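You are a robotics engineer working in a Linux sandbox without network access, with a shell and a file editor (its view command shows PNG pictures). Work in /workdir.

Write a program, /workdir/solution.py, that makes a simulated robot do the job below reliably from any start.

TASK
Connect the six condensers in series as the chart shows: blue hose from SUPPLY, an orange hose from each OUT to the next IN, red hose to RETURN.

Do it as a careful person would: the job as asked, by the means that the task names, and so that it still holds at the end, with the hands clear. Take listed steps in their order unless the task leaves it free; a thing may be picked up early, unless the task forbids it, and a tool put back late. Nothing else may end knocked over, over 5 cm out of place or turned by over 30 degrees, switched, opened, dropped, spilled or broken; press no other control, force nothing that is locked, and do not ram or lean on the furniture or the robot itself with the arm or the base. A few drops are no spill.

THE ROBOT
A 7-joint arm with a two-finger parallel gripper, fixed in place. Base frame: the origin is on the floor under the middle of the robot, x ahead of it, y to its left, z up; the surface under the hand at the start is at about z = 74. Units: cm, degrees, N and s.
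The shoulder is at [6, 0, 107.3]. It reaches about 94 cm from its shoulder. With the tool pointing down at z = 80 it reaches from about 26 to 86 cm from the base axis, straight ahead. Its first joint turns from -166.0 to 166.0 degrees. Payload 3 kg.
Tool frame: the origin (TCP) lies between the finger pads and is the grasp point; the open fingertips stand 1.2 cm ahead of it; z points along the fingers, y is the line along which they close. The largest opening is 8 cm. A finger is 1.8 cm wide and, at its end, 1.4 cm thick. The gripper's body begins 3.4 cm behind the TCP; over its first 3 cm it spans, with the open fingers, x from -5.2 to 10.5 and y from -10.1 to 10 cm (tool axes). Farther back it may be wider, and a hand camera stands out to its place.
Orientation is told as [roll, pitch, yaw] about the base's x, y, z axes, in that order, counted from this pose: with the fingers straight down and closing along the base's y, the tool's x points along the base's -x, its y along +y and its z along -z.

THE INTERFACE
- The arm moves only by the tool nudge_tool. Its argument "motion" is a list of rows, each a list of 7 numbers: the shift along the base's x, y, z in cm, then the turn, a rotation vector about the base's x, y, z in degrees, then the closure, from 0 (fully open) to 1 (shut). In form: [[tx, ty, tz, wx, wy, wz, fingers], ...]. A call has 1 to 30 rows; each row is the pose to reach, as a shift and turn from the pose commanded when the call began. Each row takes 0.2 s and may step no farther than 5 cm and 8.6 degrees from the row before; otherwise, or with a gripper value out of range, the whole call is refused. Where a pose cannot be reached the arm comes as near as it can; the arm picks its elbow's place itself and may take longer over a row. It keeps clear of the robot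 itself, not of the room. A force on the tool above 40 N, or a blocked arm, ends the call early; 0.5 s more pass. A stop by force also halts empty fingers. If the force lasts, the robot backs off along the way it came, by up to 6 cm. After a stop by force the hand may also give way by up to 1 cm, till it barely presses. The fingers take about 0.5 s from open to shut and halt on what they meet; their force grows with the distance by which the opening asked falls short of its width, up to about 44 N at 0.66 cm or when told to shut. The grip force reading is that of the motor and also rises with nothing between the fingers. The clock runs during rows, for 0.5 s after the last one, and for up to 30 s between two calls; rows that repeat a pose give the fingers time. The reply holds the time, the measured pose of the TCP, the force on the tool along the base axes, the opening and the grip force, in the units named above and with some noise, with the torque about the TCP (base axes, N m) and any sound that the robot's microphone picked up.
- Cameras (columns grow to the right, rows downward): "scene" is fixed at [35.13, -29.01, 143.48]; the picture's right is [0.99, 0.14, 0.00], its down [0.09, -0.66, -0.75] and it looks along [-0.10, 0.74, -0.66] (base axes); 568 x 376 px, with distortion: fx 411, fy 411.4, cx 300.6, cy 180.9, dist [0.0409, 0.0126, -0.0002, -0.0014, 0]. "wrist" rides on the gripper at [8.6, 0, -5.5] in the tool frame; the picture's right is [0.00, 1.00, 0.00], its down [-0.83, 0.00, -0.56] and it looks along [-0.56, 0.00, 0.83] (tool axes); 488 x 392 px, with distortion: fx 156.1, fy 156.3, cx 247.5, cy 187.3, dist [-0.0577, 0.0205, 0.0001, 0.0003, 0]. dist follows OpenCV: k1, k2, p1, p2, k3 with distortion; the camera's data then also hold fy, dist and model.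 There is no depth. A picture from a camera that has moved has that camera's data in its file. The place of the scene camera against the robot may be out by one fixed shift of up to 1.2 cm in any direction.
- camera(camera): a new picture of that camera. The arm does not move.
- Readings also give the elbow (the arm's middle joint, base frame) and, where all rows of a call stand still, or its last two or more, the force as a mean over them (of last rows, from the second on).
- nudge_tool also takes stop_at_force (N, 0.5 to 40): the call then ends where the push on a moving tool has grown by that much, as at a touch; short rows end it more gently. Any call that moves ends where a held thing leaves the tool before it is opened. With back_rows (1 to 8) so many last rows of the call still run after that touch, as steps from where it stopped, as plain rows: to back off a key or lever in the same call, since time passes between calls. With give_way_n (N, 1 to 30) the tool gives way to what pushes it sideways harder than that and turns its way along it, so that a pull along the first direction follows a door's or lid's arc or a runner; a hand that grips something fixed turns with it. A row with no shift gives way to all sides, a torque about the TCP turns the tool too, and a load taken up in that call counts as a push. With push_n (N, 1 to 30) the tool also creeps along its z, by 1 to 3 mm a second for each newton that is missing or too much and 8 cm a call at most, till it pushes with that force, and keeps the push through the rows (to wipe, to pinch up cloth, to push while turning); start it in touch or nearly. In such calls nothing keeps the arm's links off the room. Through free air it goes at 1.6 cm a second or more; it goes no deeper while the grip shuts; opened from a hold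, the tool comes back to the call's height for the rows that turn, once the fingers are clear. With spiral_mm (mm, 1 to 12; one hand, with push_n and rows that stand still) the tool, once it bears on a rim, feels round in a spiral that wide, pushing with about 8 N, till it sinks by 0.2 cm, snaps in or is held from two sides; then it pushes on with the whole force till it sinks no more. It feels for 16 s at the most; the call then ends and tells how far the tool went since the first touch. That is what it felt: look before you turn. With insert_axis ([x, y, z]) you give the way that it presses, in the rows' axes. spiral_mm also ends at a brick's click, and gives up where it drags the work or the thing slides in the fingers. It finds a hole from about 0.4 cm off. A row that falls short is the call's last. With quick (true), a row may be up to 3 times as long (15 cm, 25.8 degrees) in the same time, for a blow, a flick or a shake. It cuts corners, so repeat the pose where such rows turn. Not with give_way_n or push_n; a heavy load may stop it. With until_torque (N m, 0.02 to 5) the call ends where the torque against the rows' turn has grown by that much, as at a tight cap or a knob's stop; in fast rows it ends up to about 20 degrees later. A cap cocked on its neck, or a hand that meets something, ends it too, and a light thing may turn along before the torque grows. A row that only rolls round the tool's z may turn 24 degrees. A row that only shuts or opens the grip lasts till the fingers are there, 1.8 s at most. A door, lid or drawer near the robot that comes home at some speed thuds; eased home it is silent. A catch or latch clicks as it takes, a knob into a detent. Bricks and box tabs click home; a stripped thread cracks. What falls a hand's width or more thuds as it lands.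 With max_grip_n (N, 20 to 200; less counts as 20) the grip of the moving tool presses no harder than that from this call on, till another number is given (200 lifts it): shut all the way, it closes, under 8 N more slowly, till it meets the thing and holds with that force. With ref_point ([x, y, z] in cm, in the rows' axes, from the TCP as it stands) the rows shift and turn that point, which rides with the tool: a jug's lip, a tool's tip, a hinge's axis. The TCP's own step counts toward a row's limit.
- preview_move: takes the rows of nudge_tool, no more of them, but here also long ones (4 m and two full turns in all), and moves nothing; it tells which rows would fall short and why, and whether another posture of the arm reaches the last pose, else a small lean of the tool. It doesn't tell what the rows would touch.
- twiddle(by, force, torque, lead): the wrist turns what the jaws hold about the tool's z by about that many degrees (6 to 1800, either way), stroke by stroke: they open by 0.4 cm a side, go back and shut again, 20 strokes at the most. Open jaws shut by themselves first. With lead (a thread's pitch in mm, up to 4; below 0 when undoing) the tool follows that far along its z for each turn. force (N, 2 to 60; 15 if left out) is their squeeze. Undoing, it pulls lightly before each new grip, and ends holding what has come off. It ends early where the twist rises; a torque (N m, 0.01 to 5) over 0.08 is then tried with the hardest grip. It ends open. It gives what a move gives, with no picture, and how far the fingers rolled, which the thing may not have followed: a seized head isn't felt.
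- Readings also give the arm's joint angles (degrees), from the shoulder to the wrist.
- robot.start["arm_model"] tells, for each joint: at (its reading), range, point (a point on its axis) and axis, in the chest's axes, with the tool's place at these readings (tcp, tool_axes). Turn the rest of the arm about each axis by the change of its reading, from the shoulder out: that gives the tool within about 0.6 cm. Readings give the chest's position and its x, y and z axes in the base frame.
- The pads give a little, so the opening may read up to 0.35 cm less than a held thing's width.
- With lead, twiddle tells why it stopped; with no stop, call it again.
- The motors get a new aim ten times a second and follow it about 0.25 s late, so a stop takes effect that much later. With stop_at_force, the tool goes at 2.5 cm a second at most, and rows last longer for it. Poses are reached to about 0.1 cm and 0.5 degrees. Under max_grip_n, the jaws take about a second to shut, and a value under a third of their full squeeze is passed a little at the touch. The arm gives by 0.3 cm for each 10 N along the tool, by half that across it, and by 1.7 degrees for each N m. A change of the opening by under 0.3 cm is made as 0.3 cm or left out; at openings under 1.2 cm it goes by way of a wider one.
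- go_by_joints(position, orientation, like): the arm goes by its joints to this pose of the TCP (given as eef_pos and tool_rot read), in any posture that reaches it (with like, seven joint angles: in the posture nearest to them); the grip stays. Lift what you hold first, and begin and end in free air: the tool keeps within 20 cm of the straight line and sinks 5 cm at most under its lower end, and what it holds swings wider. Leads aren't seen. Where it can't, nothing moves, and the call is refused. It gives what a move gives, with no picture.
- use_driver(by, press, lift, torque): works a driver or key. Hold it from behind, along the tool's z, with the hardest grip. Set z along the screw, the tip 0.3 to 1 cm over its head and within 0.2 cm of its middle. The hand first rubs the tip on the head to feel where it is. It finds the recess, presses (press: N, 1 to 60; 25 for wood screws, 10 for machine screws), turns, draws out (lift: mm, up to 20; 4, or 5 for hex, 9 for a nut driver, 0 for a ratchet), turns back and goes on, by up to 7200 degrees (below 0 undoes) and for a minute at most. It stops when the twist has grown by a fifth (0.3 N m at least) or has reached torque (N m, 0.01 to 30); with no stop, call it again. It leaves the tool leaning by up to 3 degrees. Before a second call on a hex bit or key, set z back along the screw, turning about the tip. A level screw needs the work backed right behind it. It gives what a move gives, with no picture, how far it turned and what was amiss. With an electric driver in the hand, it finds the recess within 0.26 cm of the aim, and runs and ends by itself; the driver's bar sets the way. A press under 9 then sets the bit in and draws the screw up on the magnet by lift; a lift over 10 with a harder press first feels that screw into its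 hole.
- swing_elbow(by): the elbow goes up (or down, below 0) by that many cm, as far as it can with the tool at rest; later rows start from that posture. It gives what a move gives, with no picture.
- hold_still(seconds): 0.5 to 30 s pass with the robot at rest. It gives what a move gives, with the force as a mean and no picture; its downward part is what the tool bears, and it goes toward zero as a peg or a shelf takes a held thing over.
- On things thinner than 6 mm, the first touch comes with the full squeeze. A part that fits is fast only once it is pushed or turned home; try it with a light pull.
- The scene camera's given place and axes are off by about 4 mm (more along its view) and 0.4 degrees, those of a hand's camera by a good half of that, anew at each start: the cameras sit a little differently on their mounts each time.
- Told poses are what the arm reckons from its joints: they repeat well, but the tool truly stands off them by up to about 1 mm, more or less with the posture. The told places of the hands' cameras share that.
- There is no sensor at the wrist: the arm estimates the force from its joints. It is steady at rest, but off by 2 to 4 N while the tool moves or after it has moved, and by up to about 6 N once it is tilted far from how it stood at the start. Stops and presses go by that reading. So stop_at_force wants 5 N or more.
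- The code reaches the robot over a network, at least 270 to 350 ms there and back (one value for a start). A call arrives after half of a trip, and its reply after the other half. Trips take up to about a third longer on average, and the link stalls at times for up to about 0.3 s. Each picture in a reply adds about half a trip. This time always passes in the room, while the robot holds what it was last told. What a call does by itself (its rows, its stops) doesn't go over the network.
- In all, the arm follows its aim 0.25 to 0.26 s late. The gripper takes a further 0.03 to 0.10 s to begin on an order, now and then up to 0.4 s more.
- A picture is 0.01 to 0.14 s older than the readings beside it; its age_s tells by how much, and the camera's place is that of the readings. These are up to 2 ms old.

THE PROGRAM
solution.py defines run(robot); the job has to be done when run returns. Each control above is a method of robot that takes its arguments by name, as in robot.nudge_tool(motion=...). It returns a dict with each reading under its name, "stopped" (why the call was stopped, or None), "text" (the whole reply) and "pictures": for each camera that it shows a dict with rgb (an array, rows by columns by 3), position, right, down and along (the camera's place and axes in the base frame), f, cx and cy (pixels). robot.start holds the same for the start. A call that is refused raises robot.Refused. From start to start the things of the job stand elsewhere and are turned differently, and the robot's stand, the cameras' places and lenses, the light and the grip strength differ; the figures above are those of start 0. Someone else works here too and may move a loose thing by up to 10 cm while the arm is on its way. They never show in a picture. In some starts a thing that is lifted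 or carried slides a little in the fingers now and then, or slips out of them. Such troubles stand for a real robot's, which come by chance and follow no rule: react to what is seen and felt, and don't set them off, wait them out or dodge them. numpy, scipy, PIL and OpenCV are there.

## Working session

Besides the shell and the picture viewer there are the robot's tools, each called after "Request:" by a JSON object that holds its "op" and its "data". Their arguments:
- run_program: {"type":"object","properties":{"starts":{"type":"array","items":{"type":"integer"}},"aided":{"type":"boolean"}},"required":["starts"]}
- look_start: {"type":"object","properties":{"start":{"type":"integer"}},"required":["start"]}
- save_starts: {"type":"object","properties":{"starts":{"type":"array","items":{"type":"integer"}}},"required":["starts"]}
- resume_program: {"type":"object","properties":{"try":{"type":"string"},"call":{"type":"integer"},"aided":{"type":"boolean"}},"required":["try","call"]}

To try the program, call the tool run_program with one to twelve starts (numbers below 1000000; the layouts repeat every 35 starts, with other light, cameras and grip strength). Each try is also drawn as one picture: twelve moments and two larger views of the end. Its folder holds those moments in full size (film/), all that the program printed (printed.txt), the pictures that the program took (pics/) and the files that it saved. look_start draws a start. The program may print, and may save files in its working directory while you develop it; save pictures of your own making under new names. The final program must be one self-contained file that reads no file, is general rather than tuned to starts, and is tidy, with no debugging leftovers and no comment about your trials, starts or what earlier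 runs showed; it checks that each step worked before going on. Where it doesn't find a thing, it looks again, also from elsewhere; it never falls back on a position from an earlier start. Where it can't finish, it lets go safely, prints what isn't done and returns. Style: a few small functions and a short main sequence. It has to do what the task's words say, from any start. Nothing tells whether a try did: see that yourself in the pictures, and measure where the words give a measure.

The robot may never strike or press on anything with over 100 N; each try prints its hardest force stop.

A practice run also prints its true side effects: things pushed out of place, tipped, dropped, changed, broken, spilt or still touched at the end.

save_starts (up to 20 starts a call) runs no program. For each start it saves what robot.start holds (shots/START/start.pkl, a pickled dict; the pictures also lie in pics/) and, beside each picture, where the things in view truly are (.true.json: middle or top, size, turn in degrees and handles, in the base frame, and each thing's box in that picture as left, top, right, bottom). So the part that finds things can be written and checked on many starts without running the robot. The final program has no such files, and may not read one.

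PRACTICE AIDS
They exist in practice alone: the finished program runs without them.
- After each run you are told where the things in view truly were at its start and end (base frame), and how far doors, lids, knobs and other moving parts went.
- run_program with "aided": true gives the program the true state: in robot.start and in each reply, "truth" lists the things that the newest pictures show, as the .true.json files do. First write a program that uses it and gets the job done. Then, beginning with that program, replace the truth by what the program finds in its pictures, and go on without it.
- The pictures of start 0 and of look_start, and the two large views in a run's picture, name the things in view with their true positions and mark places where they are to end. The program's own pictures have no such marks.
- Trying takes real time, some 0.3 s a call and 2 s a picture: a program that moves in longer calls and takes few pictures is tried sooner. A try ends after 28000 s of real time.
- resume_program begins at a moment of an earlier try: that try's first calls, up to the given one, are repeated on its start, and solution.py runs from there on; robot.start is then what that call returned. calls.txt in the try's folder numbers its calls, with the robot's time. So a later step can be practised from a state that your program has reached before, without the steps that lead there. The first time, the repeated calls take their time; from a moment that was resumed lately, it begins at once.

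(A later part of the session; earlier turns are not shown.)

```bash
cd /workdir && cat src/c_see.py src/d_plan.py
```

```text
def directions(count):
    """Unit vectors spread evenly over the sphere."""
    k = np.arange(count) + 0.5
    z, spin = 1 - 2 * k / count, k * np.pi * (3 - 5 ** 0.5)
    return np.c_[np.sqrt(1 - z * z) * np.cos(spin), np.sqrt(1 - z * z) * np.sin(spin), z]


def behind_manifold(points, eye):
    """Whether the manifold's body hides the points from the eye."""
    ends = (MANIFOLD[:, None] + [[[0.1]], [[-0.1]]] - eye) / (points.reshape(-1, 3) - eye + 1e-9)
    enter, leave = ends.min(0).max(1), ends.max(0).min(1)
    return ((enter < leave) & (enter < 1) & (leave > 0)).reshape(points.shape[:-1])


def hose_likeness(views, colour, points):
    """0..1: how well the points show the hose's colour in all views that see them."""
    total = seen = 0
    for view in views:
        paint = view.sample(view.paint[..., [colour, CLEAR]], points)
        weight = paint[..., 1] * ~behind_manifold(points, view.eye)
        total, seen = total + weight * np.log(0.08 + 0.92 * paint[..., 0]), seen + weight
    return np.exp((total + np.log(0.1) * np.maximum(2 - seen, 0)) / np.maximum(seen, 2))


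def coupling_score(views, colour, centres, axes, blur):
    """0..1: how well couplings at these poses match the views, by their colours and outlines."""
    total = seen = 0
    for view in views:
        sight = unit(view.eye - centres)
        facing = np.sum(sight * axes, 1, keepdims=True)
        across = unit(np.cross(axes, sight))
        toward, upward = np.cross(across, axes), np.cross(sight, across)

        def at(rows, flip=1):
            s, r, a = rows[:, 0], rows[:, 1], np.radians(rows[:, 2])
            return (centres[:, None] + s[:, None] * axes[:, None] + (r * np.sin(a))[:, None] * across[:, None]
                    + (r * np.cos(a) * flip)[..., None] * toward[:, None])

        def contrast(points, normal):
            step = view.sample(view.log, points + blur * normal[:, None]) - view.sample(view.log, points - blur * normal[:, None])
            return np.tanh(np.linalg.norm(step, axis=-1) / 0.7)

        paint = view.sample(view.paint, at(FACES))
        sleeve = paint[:, :9, WHITE if colour == ORANGE else colour]
        side, rim = contrast(at(SIDES), across), contrast(at(RIMS, np.where(facing * RIMS[:, 0] > 0, -1, 1)), upward)
        cues = np.c_[sleeve, 1 - paint[:, 9, :3].sum(1).clip(0, 1), paint[:, 10:, colour], side, rim]
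        weight = paint[..., CLEAR].min(1) * ~behind_manifold(centres, view.eye) * (1.05 - facing[:, 0] ** 2)
        weight *= np.minimum(20 / np.linalg.norm(view.eye - centres, axis=1), 2) ** 2
        total, seen = total + weight * (np.log(0.05 + 0.95 * cues) @ CUE_WEIGHTS) / CUE_WEIGHTS.sum(), seen + weight
    return np.exp((total + np.log(0.1) * 0.1) / (seen + 0.1))


def fit_coupling(views, guess, freedom=np.diag([0.3, 0.3, 0.3, 0.15, 0.15, 0.15])):
    """The best pose near the guess; each row of `freedom` is a likely change of its centre and axis."""
    random = np.random.default_rng(0)
    mean, cov = np.zeros(len(freedom)), np.eye(len(freedom))
    for _ in range(9):
        tries = random.multivariate_normal(mean, cov, 200)
        poses = np.r_[guess.centre, guess.axis] + tries @ freedom
        score = coupling_score(views, guess.colour, poses[:, :3], unit(poses[:, 3:]), 0.15)
        best = tries[np.argsort(score)[-24:]]
        mean, cov = best.mean(0), 0.25 * cov + 0.9 * np.cov(best.T)
    return Coupling(guess.colour, guess.centre + mean @ freedom[:, :3], unit(guess.axis + mean @ freedom[:, 3:]), score.max())


def find_couplings(views, colour, low, high):
    """The couplings on hoses of this colour within a box, best first."""
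    grid = np.stack(np.meshgrid(*[np.arange(a, b, 0.35, dtype=np.float32) for a, b in zip(low, high)]), -1).reshape(-1, 3)
    grid = grid[sum(view.sample(view.paint[..., colour].copy(), grid) for view in views) > 1]
    ends = grid[hose_likeness(views, colour, grid) > 0.4]
    ways = directions(120).astype(np.float32)
    ends, axes = np.repeat(ends, len(ways), 0), np.tile(ways, (len(ends), 1))
    for offset, wanted in ((-1.0, True), (0.75, False)):
        keep = (hose_likeness(views, colour, ends + offset * axes) > 0.35) == wanted
        ends, axes = ends[keep], axes[keep]
    centres = ends + 2.2 * axes
    keep = (room_clearance(centres, SOLIDS[:3]) > 0.2) & (hose_likeness(views, WHITE if colour == ORANGE else colour, centres) > 0.4)
    centres, axes = centres[keep], axes[keep]
    score = coupling_score(views, colour, centres, axes, 0.28)
    found = []
    while len(found) < 30 and score.size and score.max() > 0.25:
        k = score.argmax()
        found.append(fit_coupling(views, Coupling(colour, centres[k], axes[k], 0)))
        score[np.linalg.norm(centres - centres[k], axis=1) < 0.9] = 0
    found.sort(key=lambda c: -c.score)
    note('found', colour, [(*f1(c.centre, 1), round(float(c.score), 2)) for c in found if c.score > 0.45])  # DEBUG
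    return [c for k, c in enumerate(found) if c.score > 0.53 and all(np.linalg.norm(c.centre - o.centre) > 1.2 for o in found[:k])]


def follow_hose(views, start, length):
    """Beam search along the hose from a coupling: the likeliest centre lines of this length and their scores."""
    bends = directions(300)[:30]
    lines, ways, scores = (start.centre - 1.9 * start.axis)[None, None], -start.axis[None], np.zeros(1)
    for _ in range(round(length / STEP)):
        side = unit(np.cross(ways, [0.31, 0.12, 0.94]))
        turned = (bends @ np.stack([side, np.cross(ways, side), ways], 1)).reshape(-1, 3)
        parent = np.repeat(np.arange(len(ways)), len(bends))
        points = lines[parent, -1] + STEP * turned
        total = scores[parent] + np.log(hose_likeness(views, start.colour, points)) - 3 * (1 - np.tile(bends[:, 2], len(ways)))
        total -= 3 * (points[:, 2] < -PORT_HEIGHT) + 3 * (np.linalg.norm(lines[parent, :-6] - points[:, None], axis=2) < 0.45).any(1)
        order = np.argsort(-total)
        cells = np.round(np.c_[points / 0.45, turned / 0.6])[order].astype(int) @ 1000 ** np.arange(6)
        keep = order[np.sort(np.unique(cells, return_index=True)[1])[:200]]
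        lines, ways, scores = np.concatenate([lines[parent[keep]], points[keep, None]], 1), turned[keep], total[keep]
    return lines, scores


def join_ends(views, ends):
    """Hoses from couplings of one colour: two ends belong together where their halves of the hose meet."""
    halves = [follow_hose(views, end, HOSE_LENGTH / 2) for end in ends]
    pairs = []
    for (i, (a, score_a)), (j, (b, score_b)) in combinations(enumerate(halves), 2):
        miss = np.linalg.norm(a[:, None, -1] - b[:, -1], axis=2)
        kink = 1 + unit(a[:, -1] - a[:, -2]) @ unit(b[:, -1] - b[:, -2]).T
        fit = score_a[:, None] + score_b - 2 * miss ** 2 - 8 * kink
        m, n = np.unravel_index(fit.argmax(), fit.shape)
        pairs.append((fit[m, n] * STEP / HOSE_LENGTH, i, j, np.vstack([a[m], b[n, ::-1]])))
    hoses, single = [], set(range(len(ends)))
    for fit, i, j, line in sorted(pairs, key=lambda p: -p[0]):
        if (fit > -1.0 or ends[i].colour != ORANGE) and {i, j} <= single:
            hoses.append(Hose(ends[i].colour, [ends[i], ends[j]], line))
            single -= {i, j}
            note('pair', f1(ends[i].centre, 1), f1(ends[j].centre, 1), f1(fit))  # DEBUG
    return hoses + [Hose(ends[i].colour, [ends[i]], follow_hose(views, ends[i], HOSE_LENGTH)[0][0]) for i in single]


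def port_shift(view, near):
    """How far the ports stand from where they were expected, as this view shows the free ones around `near`."""
    spots = {k: spot_port(view, k, 0.6) for k in range(14) if abs(PORTS[k] - PORTS[near]) < 15}
    spots = {k: s for k, s in spots.items() if s is not None}
    points, pixels = np.outer(PORTS[list(spots)], [1, 0, 0]), np.reshape(list(spots.values()), (-1, 2))
    fit = least_squares(lambda d: np.r_[(view.pixels(points + d) - pixels).ravel(), d * 2], np.zeros(3), loss="soft_l1", f_scale=0.4)
    note('ports', list(spots), f1(fit.x), f1(np.sqrt(np.mean(fit.fun ** 2))))  # DEBUG
    return fit.x


def hand_points(opening):
    """Points on the outside of the hand and wrist, in the tool frame."""
    fingers = [(x, side * (opening / 2 + y), z) for x in (-0.9, 0.9) for side in (-1, 1)
               for y, z in ((0, 1.2), (1.4, 1.2), (1.6, 0), (0, 0), (2.5, -3))]
    body = [(x * side, y, z) for x, z in ((2.6, -3.7), (2.9, -7), (3.2, -10)) for side in (-1, 1) for y in range(-10, 11, 2)]
    box = list(product([-5.2], (-3, 0, 3), (-4.8, -6.5, -8.3)))
    camera = [(x, y, z) for x, z in ((5, -6), (7.1, -6.2), (9.5, -5.2), (11, -7.1), (9, -8.5)) for y in (-1.3, 1.3)]
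    wrist = [(r * np.cos(a), r * np.sin(a), z) for r, z in ((4.5, -11), (5, -15), (6, -20), (6, -25)) for a in np.arange(12) * np.pi / 6]
    return np.array(fingers + body + box + camera + wrist)


def room_clearance(points, solids=SOLIDS):
    """Distance from each point to the table and what stands on it, below zero inside."""
    beyond = np.maximum(solids[:, 0] - points[..., None, :], points[..., None, :] - solids[:, 1])
    return (np.linalg.norm(np.maximum(beyond, 0), axis=-1) + np.minimum(beyond.max(-1), 0)).min(-1)


def hose_balls(hoses):
    """Hoses and their couplings as rows of x, y, z and radius."""
    balls = [np.c_[hose.line, np.full(len(hose.line), 0.3)] for hose in hoses]
    return np.vstack(balls + [np.c_[end.centre + np.outer((-1.5, -0.7, 0, 0.7, 1.7), end.axis), (0.42, 0.65, 0.65, 0.65, 0.25)]
                              for hose in hoses for end in hose.ends] + [np.zeros((0, 4))])


def crowding(grasp, balls):
    """How deeply the fingers would run into hoses on their way in, or pinch them, plus a little for the hand's body."""
    way = np.arange(0, 3, 0.6)[:, None, None] * grasp.way
    x, y, z = np.moveaxis((balls[:, :3] - grasp.point + way) @ grasp.frame, -1, 0)
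    depth = np.minimum.reduce([0.9 - abs(x), 1.2 - z, z + 3.4, grasp.opening / 2 + 1.4 - 0.25 * np.minimum(z - 1.2, 0) - abs(y)]) + balls[:, 3]
    between = abs(y) + balls[:, 3] < grasp.opening / 2
    depth[1:][between[1:]] = -1
    pressed = (z[0] < -3.4) & (z[0] > -10) & (abs(x[0]) < 3.5) & (abs(y[0]) < 10)
    return np.clip(depth + 0.15, 0, 1).max(initial=0) + 0.004 * pressed.sum()


def plan_grasps(target, balls, tilts, back=0.45, rolls=range(-90, 91, 15)):
    """Ways to take a coupling with the fingers at these angles to its axis, best first."""
    own = np.linalg.norm(np.cross(balls[:, :3] - target.centre, target.axis), axis=1) < 0.5
    balls = balls[~(own & (abs((balls[:, :3] - target.centre) @ target.axis + 0.5) < 3))]
    natural = -UP + np.array([0, 0.6, 0]) * abs(target.axis[2])
    first = unit(natural - (natural @ target.axis) * target.axis)
    grasps = []
    for roll, tilt in product(rolls, tilts):
        way = turn(target.axis, roll) @ first
        sin, cos = np.sin(np.radians(tilt)), np.cos(np.radians(tilt))
        z, x = target.axis * cos + way * sin, target.axis * sin - way * cos
        frame, edge = np.c_[x, np.cross(z, x), z], 1.2 * sin + 0.9 * abs(cos)
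        for depth in (1.2, 0.9, 0.6):
            point = target.centre - back * target.axis + (depth - edge) * way
            room = room_clearance(point + hand_points(2.6) @ frame.T)
            if room[:20].min() > -0.3 * (depth < 0.7) + 0.15 * (depth > 0.7) and room[20:].min() > 0.6:
                break
        else:
            continue
        cost = (abs(roll) / 90) ** 2 + 0.2 * (1.2 - depth) + 0.1 * tilts.index(tilt) + 0.3 * ramp(room[20:].min(), 1.5, 0.6)
        cost += ramp(angle(z, -UP), 50, 70) + ramp(abs(np.degrees(np.arctan2(frame[1, 1], -frame[0, 1]))), 40, 140)
        for opening, shift in ((2.6, 0), (2.0, 0), (2.4, -0.35), (2.4, 0.35)):
            grasp = Grasp(0, point + shift * frame[:, 1], frame, way, opening, depth < 0.7)
            grasps.append(grasp._replace(cost=cost + 0.1 * (opening < 2.5) + 4 * crowding(grasp, balls)))
    return sorted(grasps, key=lambda g: g.cost)


def flat(coupling):
    """The coupling put exactly on the table if it lies there, else unchanged."""
    if coupling.centre[2] > LYING + 0.4 or abs(coupling.axis[2]) > 0.25:
        return coupling
    return coupling._replace(centre=np.r_[coupling.centre[:2], LYING], axis=unit(coupling.axis * [1, 1, 0]))


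def left_end(hose):
    """The coupling that has its partner on its right when its tip points at the robot."""
    if len(hose.ends) == 2 and np.cross(hose.ends[0].axis + hose.ends[1].axis, hose.ends[1].centre - hose.ends[0].centre)[2] < 0:
        return hose.ends[1]
    return hose.ends[0]


def handles(hose, balls):
    """Upright grasps by which the hose could be dragged, best first, each with the place that it takes."""
    places = [(0.3 * (end is not left_end(hose)), end) for end in hose.ends]
    for k in range(2, len(hose.line) - 2, 2):
        tangent = unit(hose.line[k - 1] - hose.line[k + 1])
        if abs(tangent[2]) < 0.5:
            places.append((0.8 + 0.06 * min(k, len(hose.line) - k), Coupling(hose.colour, hose.line[k] + [0, 0, 0.3], tangent, 0)))
    found = []
    for cost, place in places:
        place = flat(place)._replace(axis=flat(place).axis * (-1 if place.axis[1] > 0.5 else 1))
        found += [(grasp._replace(cost=grasp.cost + cost), place) for grasp in plan_grasps(place, balls, [90, 75, 60], 0, (0, -20, 20))[:1]]
    return sorted(found, key=lambda item: item[0].cost)


def free_place(hose, others, avoid=None):
    """The turn about the left coupling and the shift that lay the hose where it is easy to take."""
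    end = left_end(hose)
    heading = np.degrees(np.arctan2(end.axis[0], -end.axis[1]))
    shape, taken = (hose_balls([hose])[:, :3] - end.centre) * [1, 1, 0], cKDTree(np.vstack([hose_balls(others)[:, :2], [999, 999]]))
    best = (np.inf,)
    for new, u, n in product(range(-45, 46, 15), np.arange(0, 54, 1.5), (-16.5, -18, -20, -22)):
        spin, goal = turn(UP, new - heading), np.array([u, n, end.centre[2]])
        points = shape @ spin.T + goal
        cost = 3 * ramp(taken.query(goal[:2])[0], 3.8, 1.5) + 0.12 * ramp(taken.query(points[:, :2])[0], 2.5, 0.5).sum()
        cost += 0.3 * (ramp(points[:, 1], -6, -3) + ramp(points[:, 1], -24, -26) + ramp(abs(points[:, 0] - 26), 33, 36)).sum()
        cost += 0.05 * np.linalg.norm(goal - end.centre) + 0.004 * abs(new - heading) + 0.012 * abs(new) + 0.1 * max(n - end.centre[1], 0)
        cost += 0 if avoid is None else 2 * ramp(np.linalg.norm(goal - avoid), 8, 3)
        best = min(best, (cost, new - heading, *(goal - end.centre)))
    note('free place', f1(best))  # DEBUG
    return turn(UP, best[1]), np.array(best[2:])
```

```bash
cd /workdir && cat src/e_act.py src/z_debug.py mk.sh tr.sh off.py sheet.py
```

```text
def set_up(robot):
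    """Find the manifold and calibrate the wrist camera on its ports."""
    arm = Arm(robot, find_manifold(robot.start["pictures"].values()))
    arm.go(np.r_[arm.at[:2], max(arm.at[2], 22)], opening=1.3)
    arm.go((np.array([24, -16, 20.0]), hand_frame(0)))
    arm.lower_elbow()
    views = [arm.look_from([u, -15, 14], hand_frame(-10)) for u in (8, 24, 40)]
    arm.bench = find_manifold([view.picture for view in views])
    for point, pitch, yaw in (([40, -5, 12], 5, 25), ([34, -3, 11], 46, 0), ([12, -3, 11], 46, 0), ([8, -5, 12], 5, -25)):
        views.append(arm.look_from(point, hand_frame(pitch, yaw)))
    arm.bench, arm.mount = calibrate(views, arm.bench)
    return arm


def survey(arm):
    """The hoses that lie loose on the table."""
    stations = [([u, -14 - 3 * (k % 2), 13], hand_frame(-12 + 18 * (k % 2))) for k, u in enumerate(range(-5, 56, 12))]
    stations = stations[::-1] if arm.at[0] > 25 else stations
    arm.travel(*stations[0], opening=1.3)
    views = [arm.look_from(*station) for station in stations]
    return [hose for colour in HUES for hose in join_ends(views, find_couplings(views, colour, [-18, -33, -4.7], [68, -3, -1.5]))]


def close_on(arm, grasp, width):
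    """Go in from the stand-off and shut the fingers; True if they hold something of about this width."""
    arm.go(grasp.point - 0.6 * grasp.way, step=0.5, stop_at_force=10)
    if arm.reply["stopped"]:
        return False
    if grasp.on_table:
        arm.go(grasp.point + 0.5 * grasp.way, step=0.1, stop_at_force=6)
        note('touch', f1((arm.at - grasp.point) @ grasp.way))  # DEBUG
        arm.go(arm.at - 0.1 * grasp.way, rest=1)
    else:
        arm.go(grasp.point, step=0.3, stop_at_force=8)
    arm.go(opening=0)
    return width - 0.4 < arm.gap < width + 0.1


def let_go(arm, way, opening=1.9):
    """Open the fingers and back out."""
    arm.go(opening=opening, rest=2)
    arm.go(arm.at - 3 * way, step=1.0)


def take(arm, target, balls, tilts, views=()):
    """Grasp a coupling for plugging; its pose in the tool frame, or None."""
    grasp = next((g for g in plan_grasps(target, balls, tilts)[:24:3] if arm.reaches((g.point, g.frame))), None)
    if grasp is None:
        return None
    note('grasp', f1(grasp.cost), f1(grasp.point), f1(grasp.frame[:, 2]), f1(grasp.way), grasp.opening, grasp.on_table)  # DEBUG
    stand = grasp.point - 3 * grasp.way
    arm.travel(stand + [0, 0, 4], grasp.frame, opening=3.0)
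    arm.go((stand, grasp.frame), step=1.5, rest=1, stop_at_force=12)
    view = arm.look()
    if target.centre[2] == LYING:
        seen = fit_coupling([view], target, np.array([[0.3, 0, 0, 0, 0, 0], [0, 0.3, 0, 0, 0, 0], [0, 0, 0, *np.cross(UP, target.axis) * 0.1]]))
    else:
        seen = fit_coupling([view, *views], target)
    note('close', f1(target.centre), f1(target.axis), '->', f1(seen.centre), f1(seen.axis), f1(seen.score))  # DEBUG
    if seen.score < 0.45:
        return None
    spin = Rotation.align_vectors([seen.axis], [target.axis])[0].as_matrix()
    grasp = grasp._replace(point=seen.centre + spin @ (grasp.point - target.centre), frame=spin @ grasp.frame, way=spin @ grasp.way)
    arm.settle(grasp.point - 1.8 * grasp.way, grasp.frame, opening=grasp.opening, step=1.0)
    if not close_on(arm, grasp, 1.3):
        let_go(arm, grasp.way, grasp.opening)
        return None
    centre, axis = (seen.centre - arm.at) @ arm.frame, seen.axis @ arm.frame
    note('held', f1(centre), f1(axis))  # DEBUG
    return seen._replace(centre=centre * [1, 0, 1], axis=unit(axis * [1, 0, 1]))


def drag(arm, hose, hoses):
    """Drag a hose to a free place on the table."""
    others = [other for other in hoses if other is not hose]
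    spin, shift = free_place(hose, others)
    pivot = left_end(hose).centre
    for grasp, place in handles(hose, hose_balls(hoses))[:4]:
        goal = (pivot + shift + spin @ (grasp.point - pivot), spin @ grasp.frame)
        if not arm.reaches((grasp.point, grasp.frame), goal):
            continue
        note('drag', f1(grasp.cost), f1(place.centre), f1(place.score), f1(goal[0]))  # DEBUG
        arm.travel(grasp.point + [0, 0, 8], grasp.frame, opening=grasp.opening)
        arm.settle(grasp.point - 2 * grasp.way, grasp.frame, step=1.5)
        if close_on(arm, grasp, 1.3 if place.score else 0.6):
            down = np.r_[goal[0][:2], arm.at[2] - max(place.centre[2] - LYING, 0)]
            arm.go(arm.at + 2.5 * UP, (down + 2.5 * UP, goal[1]), step=1.5)
            arm.go(down + 0.1 * UP, step=0.5, stop_at_force=6)
        let_go(arm, -UP, 2.2)
        return


def in_hand(arm, view, held):
    """The held coupling's pose in the tool frame, as the view shows it."""
    guess = held._replace(centre=arm.at + arm.frame @ held.centre, axis=arm.frame @ held.axis)
    seen = fit_coupling([view], guess, np.array([[*guess.axis * 0.25, 0, 0, 0], [*arm.frame[:, 1] * 0.12, 0, 0, 0]]))
    seen = seen._replace(centre=(seen.centre - arm.at) @ arm.frame, axis=seen.axis @ arm.frame)
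    note('in hand', f1(held.centre), f1(held.axis), '->', f1(seen.centre), f1(seen.score))  # DEBUG
    return seen if seen.score > 0.35 else held


def plug(arm, held, port, yaw):
    """Push the held coupling into a port; True once it has clicked home."""
    frame = hand_frame(np.degrees(np.arctan2(held.axis[0], held.axis[2])), yaw)
    mouth = np.array([PORTS[port], 0, 0])
    arm.go((mouth + 5 * UP - frame @ (held.centre + 2.1 * held.axis), frame), rest=2)
    if arm.gap < 0.9:
        return False
    view = arm.look(hide_hand=False)
    held, mouth = in_hand(arm, view, held), mouth + port_shift(view, port)
    touch = mouth - frame @ (held.centre + 2.1 * held.axis)
    arm.go((touch + 1.2 * UP, frame), step=1.0)
    for offset in (0, 0.2, -0.2, 0.4, -0.4, 0.6, -0.6):
        if not arm.settle(touch + 0.35 * UP + frame @ [-held.axis[2], 0, held.axis[0]] * offset, frame, step=0.5):
            return False
        arm.go(arm.at - 0.85 * UP, step=0.2, rest=2)
        note('poke', offset, f1(arm.at - touch))  # DEBUG
        if arm.at[2] < touch[2] - 0.3:
            arm.go(arm.at - 1.3 * UP, step=0.15, rest=2)
            depth, clicked = touch[2] - arm.at[2], "snap" in str(arm.reply.get("heard"))
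            note('push', f1(arm.at - touch), clicked)  # DEBUG
            arm.go(arm.at + (1.8 - depth) * UP, step=0.4)
            if clicked:
                return True
            arm.go(arm.at + depth * UP, step=0.4)
        arm.go(arm.at + 0.5 * UP)
    return False


def lay_down(arm, held, spot):
    """Put the held coupling on the table with its tip toward the robot."""
    frame = hand_frame(np.degrees(np.arctan2(held.axis[0], held.axis[2])) - 90)
    point = np.r_[spot, LYING + 0.3] - frame @ held.centre
    arm.go(arm.at + 6 * UP)
    arm.travel(point + [0, 4, 10], frame)
    arm.go(point, step=1.0, stop_at_force=8)
    let_go(arm, -UP, 2.4)


def start_hose(arm, colour, port):
    """Plug the first end of a loose hose into the port, or clear the way for that; True if it is plugged."""
    hoses = survey(arm)
    balls = hose_balls(hoses)
    leaning = [h for h in hoses if (np.abs(h.line - [PORTS[port] + 2.5, 0, 5]) < [8, 6, 6]).all(1).any()]
    choices = []
    for hose in (h for h in hoses if h.colour == colour):
        end = flat(left_end(hose))
        grasps = plan_grasps(end, balls, [50, 46], rolls=[0]) if end.centre[2] == LYING and len(hose.ends) == 2 else []
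        ready = bool(grasps) and grasps[0].cost < 1 and arm.reaches((grasps[0].point, grasps[0].frame))
        cost = grasps[0].cost if ready else 1.5 + min([grasp.cost for grasp, _ in handles(hose, balls)] + [9])
        choices.append((cost + 0.04 * end.centre[0] - 3 * any(hose is h for h in leaning), ready, hose, end))
    note('choices', [(f1(c[0]), c[1], f1(c[3].centre, 0)) for c in choices], 'leaning', len(leaning))  # DEBUG
    if not choices:
        return False
    _, ready, hose, end = min(choices, key=lambda choice: choice[0])
    blocking = [h for h in leaning if h is not hose]
    if blocking or not ready:
        drag(arm, (blocking + [hose])[0], hoses)
        return False
    held = take(arm, end, balls, [50, 46])
    if held is None:
        return False
    upright = hand_frame(np.degrees(np.arctan2(held.axis[0], held.axis[2])), -10)
    lane = np.array([np.clip(arm.at[0], 0, 50), -14, 13])
    if arm.go(arm.at + 8 * UP, step=2.0) and arm.go((lane, upright), np.array([PORTS[port], -12, 13]), np.array([PORTS[port], -2, 12]), step=2.5):
        if plug(arm, held, port, -10):
            let_go(arm, np.array([0, 1, 0]))
            return True
    if arm.gap > 0.9:
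        lay_down(arm, held, [np.clip(end.centre[0], 0, 50), -19])
    return False


def finish_hose(arm, colour, first, port):
    """Find the free end of the hose that is plugged into `first` and plug it into the port."""
    u = PORTS[port]
    arm.travel([u - 5, -10, 7], hand_frame(25), opening=1.9)
    views = [arm.look_from([u + du, n, z], hand_frame(pitch), opening=8) for du, n, z, pitch in ((-4, -9, 7, 25), (1, -10, 12, 5), (5, -9, 7, 25))]
    seated = Coupling(colour, np.array([PORTS[first], 0, 1.1]), -UP, 1)
    ends = find_couplings(views, colour, [u - 12, -12, -4.7], [u + 14, 7, 9])
    ends = [seated] + [end for end in ends if end.centre[2] > 1.6 or np.hypot(end.centre[0] - PORTS[:port, None], end.centre[1]).min() > 0.7]
    hoses = join_ends(views, ends)
    hose = next(h for h in hoses if any(end is seated for end in h.ends))
    if len(hose.ends) < 2:
        return False
    end = flat(next(end for end in hose.ends if end is not seated))
    held = take(arm, end, hose_balls(hoses), [42, 36, 48, 30], views)
    if held is None:
        return False
    arm.go(arm.at + max(4 - arm.at[2], 2) * UP, step=1.5)
    done = plug(arm, held, port, 0)
    if not done:
        arm.go(arm.at + [0.5, -1.5, 0.3])
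    let_go(arm, np.array([0, 1, 0]), 2.2)
    return done


def run(robot):
    arm = set_up(robot)
    for first in range(0, 4, 2):
        colour = BLUE if first == 0 else RED if first == 12 else ORANGE
        note('LINK', first)  # DEBUG
        if not any(start_hose(arm, colour, first) for _ in range(5)):
            print("not done: first end", first)
            break
        if not any(finish_hose(arm, colour, first, first + 1) for _ in range(3)):
            print("not done: second end", first)
            break
    arm.travel([24, -16, 16], hand_frame(10))
    arm.look()  # DEBUG


import pickle, time
LOG = []
def f1(v, k=2): return np.round(np.asarray(v, float), k).tolist()
def note(*a):
    with open('trace.txt', 'a') as f:
        print('#', *a, file=f)
def trace(arm, goal):
    r = arm.reply; e = np.linalg.norm(arm.at - goal[0]); a = np.degrees(Rotation.from_matrix(arm.frame @ goal[1].T).magnitude())
    force = np.array(r.get("mean force", r["wrist_force"])) @ arm.bench.axes
    with open('trace.txt', 'a') as f:
        print('t', r['time_s'], f1(arm.at), 'e %.2f %.1f' % (e, a), 'F', np.round(force).astype(int).tolist(), 'g', r['finger_gap'], 'q', np.round(r['joint angles']).astype(int).tolist(), r.get('heard') or '', r['stopped'] or '', file=f)
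def keep(arm, shot):
    p = shot['pictures']['wrist']
    LOG.append(dict(position=np.array(p['position']), truth=shot.get('truth'), origin=arm.bench.origin, yaw=arm.bench.yaw, mount=arm.mount, at=arm.at, frame=arm.frame, gap=arm.reply['finger_gap'], t=arm.reply['time_s']))
    pickle.dump(LOG, open('log.pkl', 'wb'))
    note('pic', len(LOG) - 1, 'wall %d' % (time.time() - T0))
T0 = time.time()
cat src/[a-y]_*.py src/z_debug.py > solution.py && python3 -c "import solution"
# usage: tr.sh run start from to
sed -e 's/ q \[[^]]*\]//; s/, /,/g' runs/$1_start$2/trace.txt | grep -v '^# found\|^# pair' | awk -v a=${3:-0} -v b=${4:-9999} '/^t /{t=$2} t>=a&&t<=b' | cut -c1-170
import sys,pickle,glob,os,time
from lib import load,save,grid
for f in sorted(glob.glob('src/[a-y]_*.py')): exec(open(f).read())
def trace(*a): pass
def keep(*a): pass
def note(*a): pass
def f1(v, k=2): return np.round(np.asarray(v, float), k).tolist()
def getrun(d,idx=None):
    L=pickle.load(open(d+'/log.pkl','rb'))
    fs=sorted(glob.glob(d+'/pics/*wrist.png'),key=lambda f:int(os.path.basename(f).split('_')[0]))
    fs=fs[-len(L):] if len(fs)>len(L) else fs
    bench=Bench(L[-1]['origin'],L[-1]['yaw']); mount=L[-1]['mount']
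    def view(i):
        b0=Bench(L[i]['origin'],L[i]['yaw'])
        v=View(load(fs[i]),bench,mount)
        v.hide_hand(bench.from_base(b0.to_base(L[i]['at'])),bench.axes.T@b0.axes@L[i]['frame'],L[i]['gap']) if hasattr(v,'hide_hand') else None
        return v
    return L,bench,view
def truths(L,bench,idx):
    out=[]
    for i in idx:
        col=None
        for t in L[i]['truth'] or []:
            if t['name']!='hose coupling': col=t['name'].split()[0]; continue
            c=bench.from_base(t['centre']); h=np.radians(t['yaw']-90); ti=np.radians(t['tilt'])
            d=np.array([np.cos(h)*np.sin(ti),np.sin(h)*np.sin(ti),np.cos(ti)])@bench.axes
            out=[o for o in out if np.linalg.norm(o[1]-c)>.5]+[(col,c,d)]
    return out
import sys
from lib import *
d=sys.argv[1]; cam=sys.argv[2]; n=int(sys.argv[3]); s=float(sys.argv[4])
fs=sorted(glob.glob(f'{d}/pics/*{cam}.png'))
if len(sys.argv)>5:
    a=sys.argv[5]
    if ':' in a:
        lo,hi=map(int,a.split(':')); fs=[f for f in fs if lo<=int(os.path.basename(f).split('_')[0])<=hi]
    else:
        ids=list(map(int,a.split(','))); fs=[f for f in fs if int(os.path.basename(f).split('_')[0]) in ids]
crop=list(map(int,sys.argv[6].split(','))) if len(sys.argv)>6 else None
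ims=[]
for f in fs:
    im=cv2.imread(f)[...,::-1]
    if crop: im=im[crop[1]:crop[3],crop[0]:crop[2]]
    elif 'wrist' in f: im=im[:320]
    im=cv2.resize(im,None,fx=s,fy=s,interpolation=cv2.INTER_CUBIC if s>1 else cv2.INTER_AREA)
    cv2.putText(im,os.path.basename(f).split('_')[0],(3,14),0,.5,(255,255,0),1); ims.append(im)
save('v/a.png' if cam!='scene' else 'v/b.png',grid(ims,n))
```

```bash
cd /workdir && sh tr.sh 013 5 150 260
```

```text
t 150.9 [12.51,-18.07,-2.62] e 0.07 0.1 F [-1,2,3] g 2.55  
t 154.0 [12.42,-18.14,-3.36] e 0.40 0.1 F [-1,4,4] g 2.55  stopped in row 11: the force on the tool changed by as much as was asked; the commanded pose now lies on the ro
# touch 0.1
t 155.2 [12.45,-18.15,-3.25] e 0.03 0.1 F [-1,3,2] g 2.55  
t 156.7 [12.46,-18.15,-3.26] e 0.01 0.1 F [-1,3,2] g 1.14  
# held [-0.25,-0.02,0.96] [0.76,0.0,0.65]
t 158.5 [12.45,-18.19,4.76] e 0.05 0.1 F [-2,2,3] g 1.14  
t 161.0 [12.46,-15.58,9.69] e 18.57 35.9 F [-2,2,2] g 0.0 thud stopped in row 8: the held thing left the tool; the commanded pose is now the measured one
t 163.5 [-4.99,-13.99,13.0] e 0.01 0.2 F [-3,1,1] g 1.3  
t 164.7 [-5.0,-14.02,13.03] e 0.04 0.2 F [-4,1,1] g 1.3  
# pic 20 wall 303
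t 167.1 [6.92,-17.03,12.99] e 0.08 0.1 F [-2,3,3] g 1.3  
# pic 21 wall 307
t 169.5 [19.08,-13.95,13.07] e 0.12 0.2 F [-4,2,1] g 1.3  
# pic 22 wall 310
t 171.8 [31.02,-17.01,12.93] e 0.07 0.3 F [-2,0,2] g 1.3  
# pic 23 wall 314
t 174.2 [42.96,-14.04,13.0] e 0.06 0.2 F [0,2,2] g 1.3  
# pic 24 wall 317
t 176.5 [55.01,-17.0,12.97] e 0.03 0.4 F [-1,1,2] g 1.3  
# pic 25 wall 321
# choices [(2.68,False,[14.0,-12.0,-4.0])] leaning 0
# free place [0.49,-16.4,0.91,-8.41,0.0]
# drag 0.62 [17.3,-11.08,-3.66] 0.64 [18.49,-20.83,-2.94]
t 202.8 [17.68,-11.35,5.04] e 0.05 0.4 F [-2,1,1] g 2.4  
t 204.6 [17.75,-12.39,-1.14] e 0.07 0.3 F [-2,1,3] g 2.4  
t 205.6 [17.8,-12.3,-1.24] e 0.09 0.4 F [-2,0,2] g 2.4  
t 206.6 [17.7,-12.25,-1.13] e 0.10 0.4 F [0,-1,2] g 2.4  
t 207.7 [17.73,-12.4,-1.23] e 0.09 0.5 F [-2,1,2] g 2.4  
t 209.1 [17.7,-11.67,-2.41] e 0.01 0.0 F [-2,-1,1] g 2.4  
t 212.3 [17.66,-11.19,-3.33] e 0.06 0.0 F [-1,-1,2] g 2.4  
# touch 0.44
t 213.5 [17.66,-11.19,-3.32] e 0.09 0.0 F [-1,0,2] g 2.4  
t 214.7 [17.67,-11.19,-3.23] e 0.09 0.0 F [0,1,2] g 1.17  
t 217.5 [18.48,-20.88,-1.22] e 0.05 0.3 F [-1,3,3] g 1.17  
t 219.6 [18.48,-20.77,-3.31] e 0.32 0.1 F [-2,0,4] g 1.17  stopped in row 5: the force on the tool changed by as much as was asked; the commanded pose now lies on the row
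t 221.2 [18.48,-20.77,-3.31] e 0.00 0.0 F [-2,0,3] g 2.16  
t 222.9 [18.48,-20.82,-0.34] e 0.06 0.0 F [-2,0,2] g 2.16  
t 226.1 [-4.97,-13.98,12.99] e 0.03 0.2 F [-2,0,4] g 1.25  
t 227.3 [-4.98,-13.97,12.98] e 0.04 0.3 F [0,-1,2] g 1.25  
# pic 26 wall 415
t 229.9 [6.98,-17.09,13.01] e 0.09 0.4 F [-1,-1,3] g 1.25  
# pic 27 wall 419
t 233.0 [18.98,-13.95,13.1] e 0.12 0.4 F [-2,0,4] g 1.25  
# pic 28 wall 423
t 236.2 [30.95,-16.97,12.96] e 0.07 0.2 F [-1,0,1] g 1.25  
# pic 29 wall 427
t 238.6 [43.08,-14.02,13.0] e 0.08 0.1 F [0,3,3] g 1.25  
# pic 30 wall 431
t 241.0 [54.92,-16.99,12.92] e 0.11 0.4 F [-2,2,2] g 1.25  
# pic 31 wall 434
# choices [(0.7,True,[15.0,-20.0,-4.0])] leaning 0
# grasp 0.12 [14.59,-19.7,-3.25] [-0.05,-0.64,-0.77] [0.0,0.0,-1.0] 2.6 True
t 259.6 [14.61,-19.65,3.78] e 0.06 0.4 F [-1,2,2] g 2.97  
```

View /workdir/start0/pics/000_scene.png

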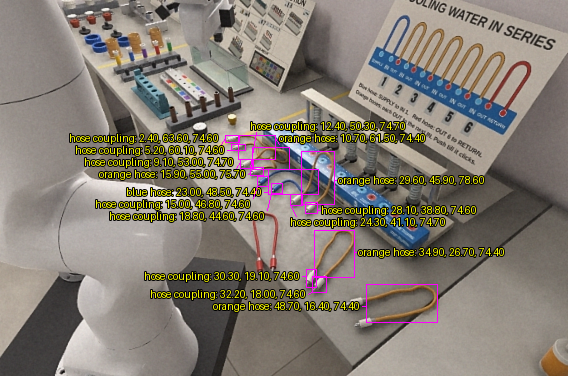

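```bash
cd /workdir && for s in 0 2 4 5 8 9 12 19; do echo "== $s"; sed -e 's/ q \[[^]]*\]//; s/, /,/g' runs/013_start$s/trace.txt | grep -E 'left the tool|^# (held|poke|push|LINK|in hand|ports|choices|short|drag)' | cut -c1-110; done
```

```text
== 0
# LINK 0
# choices [(2.09,False,[12.0,-14.0,-4.0])] leaning 0
# drag 0.12 [11.78,-13.82,-4.15] 0.66 [9.0,-22.0,-3.55]
# choices [(0.58,True,[11.0,-20.0,-4.0])] leaning 0
# held [-0.22,-0.05,0.91] [0.76,-0.0,0.64]
# in hand [-0.22,-0.0,0.91] [0.76,-0.0,0.64] -> [-0.33,-0.12,0.81] 0.88
# ports [0,2,3,4] [-0.01,-0.01,-0.01] 0.03
# poke 0 [-0.02,-0.04,-0.26]
# poke 0.2 [0.02,0.25,-0.11]
# poke -0.2 [-0.01,-0.09,-0.32]
# push [-0.03,-0.08,-1.01] True
# held [0.04,0.08,0.51] [0.67,-0.0,0.75]
# in hand [0.04,0.0,0.51] [0.67,-0.0,0.75] -> [0.01,-0.16,0.48] 0.88
# ports [1,2,3,4] [-0.04,-0.0,0.0] 0.05
# poke 0 [0.05,0.18,-0.3]
# push [0.06,0.14,-1.0] True
# LINK 2
# choices [(2.19,True,[52.0,-20.0,-4.0]),(4.44,np.False_,[42.0,-23.0,-4.0]),(-0.54,False,[21.0,-14.0,-4.0]),(1
# drag 0.12 [21.04,-13.85,-4.15] 0.66 [18.0,-18.0,-3.55]
# choices [(2.19,True,[52.0,-20.0,-4.0]),(4.44,np.False_,[42.0,-23.0,-4.0]),(-2.12,True,[19.0,-18.0,-4.0]),(1.
# held [-0.19,0.01,0.92] [0.76,-0.0,0.65]
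# in hand [-0.19,0.0,0.92] [0.76,-0.0,0.65] -> [-0.2,-0.1,0.91] 0.52
# ports [2,3,4,5,6] [-0.05,0.01,0.01] 0.07
# poke 0 [-0.01,-0.01,-0.1]
# poke 0.2 [0.01,0.26,-0.2]
# poke -0.2 [-0.19,-0.21,-0.14]
# poke 0.4 [0.08,0.49,-0.33]
# push [0.06,0.44,-0.51] False
# poke -0.4 [-0.07,-0.33,-0.15]
# poke 0.6 [0.11,0.51,-0.27]
# poke -0.6 [-0.13,-0.56,-0.14]
# choices [(2.19,True,[52.0,-20.0,-4.0]),(0.92,True,[20.0,-19.0,-4.0]),(4.44,np.False_,[42.0,-23.0,-4.0]),(1.7
# held [-0.16,0.0,0.92] [0.77,0.0,0.64]
# in hand [-0.16,0.0,0.92] [0.77,0.0,0.64] -> [-0.25,-0.26,0.84] 0.53
# ports [2,3,4,5,6] [-0.05,-0.03,-0.01] 0.08
# poke 0 [-0.02,-0.04,-0.06]
# poke 0.2 [0.17,0.35,-0.26]
# poke -0.2 [0.0,-0.24,-0.07]
# poke 0.4 [0.03,0.39,-0.17]
# poke -0.4 [-0.09,-0.41,-0.08]
# poke 0.6 [0.07,0.59,-0.07]
# poke -0.6 [-0.15,-0.49,-0.1]
# choices [(2.19,True,[52.0,-20.0,-4.0]),(1.77,True,[21.0,-19.0,-4.0]),(4.44,np.False_,[42.0,-23.0,-4.0]),(1.7
# drag 0.37 [-8.92,-10.31,-4.15] 0.55 [0.0,-22.0,-3.55]
# choices [(2.19,True,[52.0,-20.0,-4.0]),(1.63,True,[21.0,-19.0,-4.0]),(4.44,np.False_,[42.0,-23.0,-4.0]),(0.1
# held [-0.14,0.03,0.93] [0.77,0.0,0.64]
# in hand [-0.14,0.0,0.93] [0.77,0.0,0.64] -> [-0.23,-0.13,0.86] 0.46
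# ports [2,3,5,6] [-0.03,-0.0,-0.01] 0.08
# poke 0 [-0.06,-0.01,-0.21]
# poke 0.2 [-0.0,0.11,-0.27]
# poke -0.2 [-0.13,-0.26,0.01]
# poke 0.4 [0.04,0.4,0.01]
# poke -0.4 [-0.04,-0.41,0.02]
# poke 0.6 [0.04,0.61,0.01]
# poke -0.6 [-0.1,-0.58,-0.01]
== 2
# LINK 0
# choices [(2.35,False,[11.0,-12.0,-4.0])] leaning 0
# drag 0.42 [14.89,-13.24,-4.15] 0.67 [7.35,-18.01,-3.55]
# choices [(2.9,False,[8.0,-19.0,-4.0])] leaning 0
# drag 1.09 [7.04,-14.64,-1.99] 0.0 [3.06,-18.05,-1.99]
# choices [(1.89,False,[3.0,-19.0,-4.0])] leaning 0
# drag 0.29 [2.58,-18.51,-3.72] 0.7 [2.82,-20.36,-3.04]
# choices [(1.75,False,[3.0,-20.0,-4.0])] leaning 0
# drag 0.12 [3.18,-19.7,-3.78] 0.71 [2.99,-20.19,-3.21]
# choices [(1.74,False,[3.0,-20.0,-4.0])] leaning 0
# drag 0.12 [2.93,-20.12,-3.75] 0.7 [2.99,-20.23,-3.19]
== 4
# LINK 0
# choices [(0.49,True,[9.0,-25.0,-4.0])] leaning 1
# drag 0.37 [-5.0,-7.41,-4.15] 0.6 [37.5,-22.0,-3.55]
# choices [(0.48,True,[9.0,-25.0,-4.0])] leaning 0
# held [-0.18,0.04,0.96] [0.76,0.0,0.64]
# in hand [-0.18,0.0,0.96] [0.76,0.0,0.64] -> [-0.27,0.05,0.88] 0.84
# ports [0,1,2,4] [-0.03,-0.05,0.04] 0.08
# poke 0 [0.02,0.0,-0.23]
# poke 0.2 [0.06,0.16,-0.14]
# poke -0.2 [0.0,-0.08,-0.12]
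# poke 0.4 [0.05,0.33,-0.3]
# push [0.06,0.4,-0.56] False
# poke -0.4 [-0.02,-0.38,-0.18]
# poke 0.6 [0.15,0.64,-0.33]
# push [0.13,0.76,-0.58] False
# poke -0.6 [-0.1,-0.55,-0.3]
# push [-0.06,-0.43,-0.43] False
# choices [(3.76,False,[12.0,-11.0,-4.0])] leaning 0
# drag 1.79 [17.57,-11.66,-3.21] 0.0 [12.2,-16.26,-2.65]
# choices [(6.49,False,[10.0,-21.0,-4.0]),(1.92,False,[9.0,-20.0,-1.0])] leaning 0
# short would fall short: row 1,2 (row 1: joint 2,7 at its end (1 is at the shoulder); short by 15.3 cm and 10
# short would fall short: row 1,2 (row 1: joint 2,7 at its end (1 is at the shoulder); short by 6.7 cm and 96.
# short would fall short: row 1,2 (row 1: joint 2,7 at its end (1 is at the shoulder); short by 7.1 cm and 59.
# choices [(5.86,False,[9.0,-20.0,-1.0]),(6.4,np.False_,[11.0,-21.0,-4.0]),(6.78,False,[10.0,-21.0,-4.0])] lea
# short would fall short: row 1,2 (row 1: joint 2,7 at its end (1 is at the shoulder); short by 15.2 cm and 10
# short would fall short: row 1,2 (row 1: joint 2,7 at its end (1 is at the shoulder); short by 16.2 cm and 10
# short would fall short: row 1,2 (row 1: joint 2,7 at its end (1 is at the shoulder); short by 2.6 cm and 74.
# drag 6.07 [5.45,-17.91,6.32] 0.0 [15.9,-17.65,6.32]
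== 5
# LINK 0
# choices [(0.62,True,[12.0,-19.0,-4.0])] leaning 1
# drag 0.12 [6.36,-10.16,-4.15] 0.55 [6.0,-16.5,-3.55]
# choices [(0.7,True,[12.0,-19.0,-4.0])] leaning 0
# held [-0.25,-0.02,0.96] [0.76,0.0,0.65]
t 161.0 [12.46,-15.58,9.69] e 18.57 35.9 F [-2,2,2] g 0.0 thud stopped in row 8: the held thing left the tool;
# choices [(2.68,False,[14.0,-12.0,-4.0])] leaning 0
# drag 0.62 [17.3,-11.08,-3.66] 0.64 [18.49,-20.83,-2.94]
# choices [(0.7,True,[15.0,-20.0,-4.0])] leaning 0
# held [-0.23,-0.03,0.96] [0.76,-0.0,0.64]
# in hand [-0.23,-0.0,0.96] [0.76,-0.0,0.64] -> [-0.24,0.16,0.95] 0.87
# ports [0,1,2,3,4] [-0.01,-0.03,0.01] 0.07
# poke 0 [0.03,-0.0,-0.27]
# poke 0.2 [-0.01,0.13,-0.27]
# poke -0.2 [-0.1,-0.17,-0.17]
# poke 0.4 [0.05,0.36,-0.15]
# poke -0.4 [-0.12,-0.4,-0.1]
# poke 0.6 [0.13,0.61,-0.13]
# poke -0.6 [-0.15,-0.62,-0.14]
# choices [(0.74,True,[14.0,-19.0,-4.0])] leaning 0
# held [-0.24,-0.0,0.92] [0.77,-0.0,0.64]
t 394.2 [14.4,-18.6,2.48] e 2.23 0.2 F [-2,2,2] g 0.0  stopped in row 4: the held thing left the tool; the com
== 8
# LINK 0
# choices [(0.52,True,[10.0,-20.0,-4.0])] leaning 0
# held [-0.21,0.0,0.92] [0.77,0.0,0.64]
# in hand [-0.21,0.0,0.92] [0.77,0.0,0.64] -> [-0.06,0.05,1.05] 0.83
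# ports [0,1,2,4] [-0.02,0.03,0.01] 0.07
# poke 0 [-0.02,-0.02,-0.29]
# poke 0.2 [-0.0,0.2,-0.2]
# poke -0.2 [-0.02,-0.16,-0.33]
# push [0.0,-0.18,-1.14] True
# held [0.17,-0.0,0.51] [0.67,0.0,0.74]
# in hand [0.17,-0.0,0.51] [0.67,0.0,0.74] -> [0.12,0.02,0.46] 0.84
# ports [1,2,3,4] [-0.03,0.03,0.03] 0.09
# poke 0 [-0.01,0.13,-0.2]
# poke 0.2 [0.04,0.29,-0.24]
# poke -0.2 [0.12,-0.17,-0.07]
# poke 0.4 [0.02,0.39,-0.28]
# poke -0.4 [-0.05,-0.4,-0.1]
# poke 0.6 [0.02,0.57,-0.11]
# poke -0.6 [-0.0,-0.63,-0.09]
# held [0.06,-0.02,0.58] [0.67,-0.0,0.74]
# in hand [0.06,-0.0,0.58] [0.67,-0.0,0.74] -> [0.06,0.01,0.58] 0.84
# ports [1,2,3,4] [-0.01,0.03,0.03] 0.09
# poke 0 [0.0,0.01,-0.23]
# poke 0.2 [0.03,0.12,-0.07]
# poke -0.2 [0.03,-0.05,-0.18]
# poke 0.4 [-0.0,0.45,-0.07]
# poke -0.4 [-0.01,-0.37,-0.08]
# poke 0.6 [-0.02,0.6,-0.09]
# poke -0.6 [-0.04,-0.62,-0.1]
# short would fall short: row 1 (row 1: the arm is stretched; short by 2.4 cm and 7.0 degrees; no clear postur
# short would fall short: row 1 (row 1: the arm is stretched; short by 1.9 cm and 5.0 degrees; no clear postur
# short would fall short: row 1 (row 1: the arm is stretched; short by 1.7 cm and 4.0 degrees; no clear postur
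# held [-0.08,-0.08,0.67] [0.67,-0.0,0.74]
# in hand [-0.08,-0.0,0.67] [0.67,-0.0,0.74] -> [-0.08,0.01,0.67] 0.85
# ports [0,1,2,3,4] [0.0,0.03,0.01] 0.07
# poke 0 [-0.04,-0.02,-0.27]
# poke 0.2 [-0.01,0.18,-0.24]
# poke -0.2 [-0.02,-0.16,-0.26]
# poke 0.4 [0.03,0.43,-0.26]
# poke -0.4 [-0.04,-0.42,-0.25]
# poke 0.6 [0.01,0.63,-0.25]
# poke -0.6 [-0.04,-0.59,-0.24]
== 9
# LINK 0
# choices [(0.47,True,[9.0,-20.0,-4.0])] leaning 0
# held [-0.25,-0.04,0.87] [0.77,0.0,0.64]
# in hand [-0.25,-0.0,0.87] [0.77,0.0,0.64] -> [-0.28,-0.12,0.86] 0.85
# ports [0,1,2,4] [-0.03,-0.06,-0.02] 0.1
# poke 0 [-0.0,-0.04,-0.26]
# poke 0.2 [-0.02,0.19,-0.11]
# poke -0.2 [-0.04,-0.12,-0.27]
# poke 0.4 [0.04,0.45,-0.1]
# poke -0.4 [-0.07,-0.38,-0.09]
# poke 0.6 [0.06,0.62,-0.12]
# poke -0.6 [-0.12,-0.61,-0.09]
# choices [(0.62,True,[9.0,-19.0,-4.0])] leaning 0
# held [-0.21,-0.02,0.95] [0.76,0.0,0.64]
# in hand [-0.21,-0.0,0.95] [0.76,0.0,0.64] -> [-0.19,-0.1,0.97] 0.83
# ports [0,1,2,4] [-0.07,-0.11,-0.01] 0.15
# poke 0 [-0.02,-0.05,-0.27]
# poke 0.2 [0.03,0.09,-0.3]
# push [0.04,0.11,-1.07] True
# held [0.09,0.03,0.51] [0.67,-0.0,0.74]
# in hand [0.09,0.0,0.51] [0.67,-0.0,0.74] -> [0.05,-0.11,0.45] 0.86
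# ports [1,2,3,4] [-0.03,-0.03,-0.02] 0.05
# poke 0 [-0.0,-0.08,-0.23]
# poke 0.2 [-0.03,0.18,-0.03]
# poke -0.2 [0.0,-0.08,-0.25]
# poke 0.4 [-0.06,0.4,-0.03]
# poke -0.4 [0.03,-0.42,-0.02]
# poke 0.6 [-0.05,0.61,-0.02]
# poke -0.6 [-0.03,-0.62,-0.02]
# held [0.07,0.05,0.53] [0.67,0.0,0.75]
# in hand [0.07,0.0,0.53] [0.67,0.0,0.75] -> [0.02,-0.15,0.48] 0.86
# ports [1,2,3,4] [-0.05,-0.04,-0.01] 0.07
# poke 0 [0.02,0.06,-0.26]
# poke 0.2 [0.01,0.1,-0.17]
# poke -0.2 [0.02,-0.01,-0.24]
# poke 0.4 [0.05,0.41,-0.08]
# poke -0.4 [-0.05,-0.38,-0.08]
# poke 0.6 [0.06,0.63,-0.08]
# poke -0.6 [0.0,-0.6,-0.06]
# held [0.08,0.01,0.53] [0.5,-0.0,0.87]
# in hand [0.08,0.0,0.53] [0.5,-0.0,0.87] -> [-0.02,-0.1,0.35] 0.79
# ports [1,2,3,4] [-0.04,-0.01,-0.04] 0.08
# poke 0 [0.02,0.01,0.05]
# poke 0.2 [-0.02,0.21,0.03]
# poke -0.2 [0.01,-0.17,0.04]
# poke 0.4 [-0.05,0.5,0.04]
# poke -0.4 [-0.05,-0.44,-0.13]
# poke 0.6 [0.01,0.63,-0.0]
# poke -0.6 [-0.04,-0.47,-0.17]
== 12
# LINK 0
# choices [(2.05,False,[11.0,-14.0,-4.0])] leaning 1
# drag 0.52 [2.08,-15.77,-4.15] 0.74 [9.41,-19.86,-3.55]
# choices [(3.91,False,[15.0,-12.0,-4.0])] leaning 1
# drag 0.42 [8.19,-19.49,-4.15] 0.8 [12.57,-20.61,-3.55]
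# choices [(4.95,False,[15.0,-12.0,-4.0])] leaning 0
# drag 2.87 [7.68,-9.99,-3.69] 0.0 [-1.37,-17.88,-3.1]
# choices [(0.28,True,[1.0,-23.0,-4.0])] leaning 0
# held [-0.22,0.04,0.92] [0.76,-0.0,0.64]
# in hand [-0.22,0.0,0.92] [0.76,-0.0,0.64] -> [-0.24,0.13,0.91] 0.78
# ports [0,1,2,3,4] [-0.01,-0.02,0.0] 0.06
# poke 0 [0.01,0.02,-0.32]
# push [-0.01,0.02,-1.15] True
== 19
# LINK 0
# choices [(0.7,True,[12.0,-21.0,-4.0])] leaning 1
# drag 0.12 [4.79,-16.4,-4.15] 0.69 [1.5,-22.0,-3.55]
# choices [(2.5,np.False_,[12.0,-21.0,-4.0])] leaning 0
# drag 0.52 [14.7,-23.8,-4.15] 0.73 [31.99,-22.5,-3.55]
# choices [(2.99,False,[32.0,-22.0,-4.0])] leaning 0
# drag 0.22 [31.81,-22.44,-4.15] 0.75 [25.5,-22.0,-3.55]
# choices [(0.98,True,[21.0,-21.0,-4.0])] leaning 0
# held [-0.18,0.07,0.99] [0.77,-0.0,0.64]
# in hand [-0.18,0.0,0.99] [0.77,-0.0,0.64] -> [-0.19,0.21,0.98] 0.9
# ports [0,1,2,3,4] [-0.0,0.02,-0.02] 0.11
# poke 0 [-0.01,-0.03,-0.21]
# poke 0.2 [-0.04,0.22,-0.07]
# poke -0.2 [-0.01,-0.1,-0.26]
# poke 0.4 [0.07,0.39,-0.05]
# poke -0.4 [-0.04,-0.25,-0.23]
# poke 0.6 [0.12,0.61,-0.1]
# poke -0.6 [-0.14,-0.64,-0.09]
# choices [(0.97,True,[21.0,-19.0,-4.0])] leaning 0
# held [-0.22,-0.02,0.98] [0.76,-0.0,0.65]
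# in hand [-0.22,-0.0,0.98] [0.76,-0.0,0.65] -> [-0.27,0.16,0.93] 0.89
# ports [0,1,2,3,4] [-0.0,-0.0,-0.03] 0.08
# poke 0 [0.02,-0.0,-0.19]
# poke 0.2 [-0.01,0.12,-0.19]
# poke -0.2 [0.04,-0.26,0.03]
# poke 0.4 [0.02,0.22,-0.2]
# poke -0.4 [-0.02,-0.37,0.01]
# poke 0.6 [0.13,0.62,0.01]
# poke -0.6 [-0.11,-0.52,-0.03]
```

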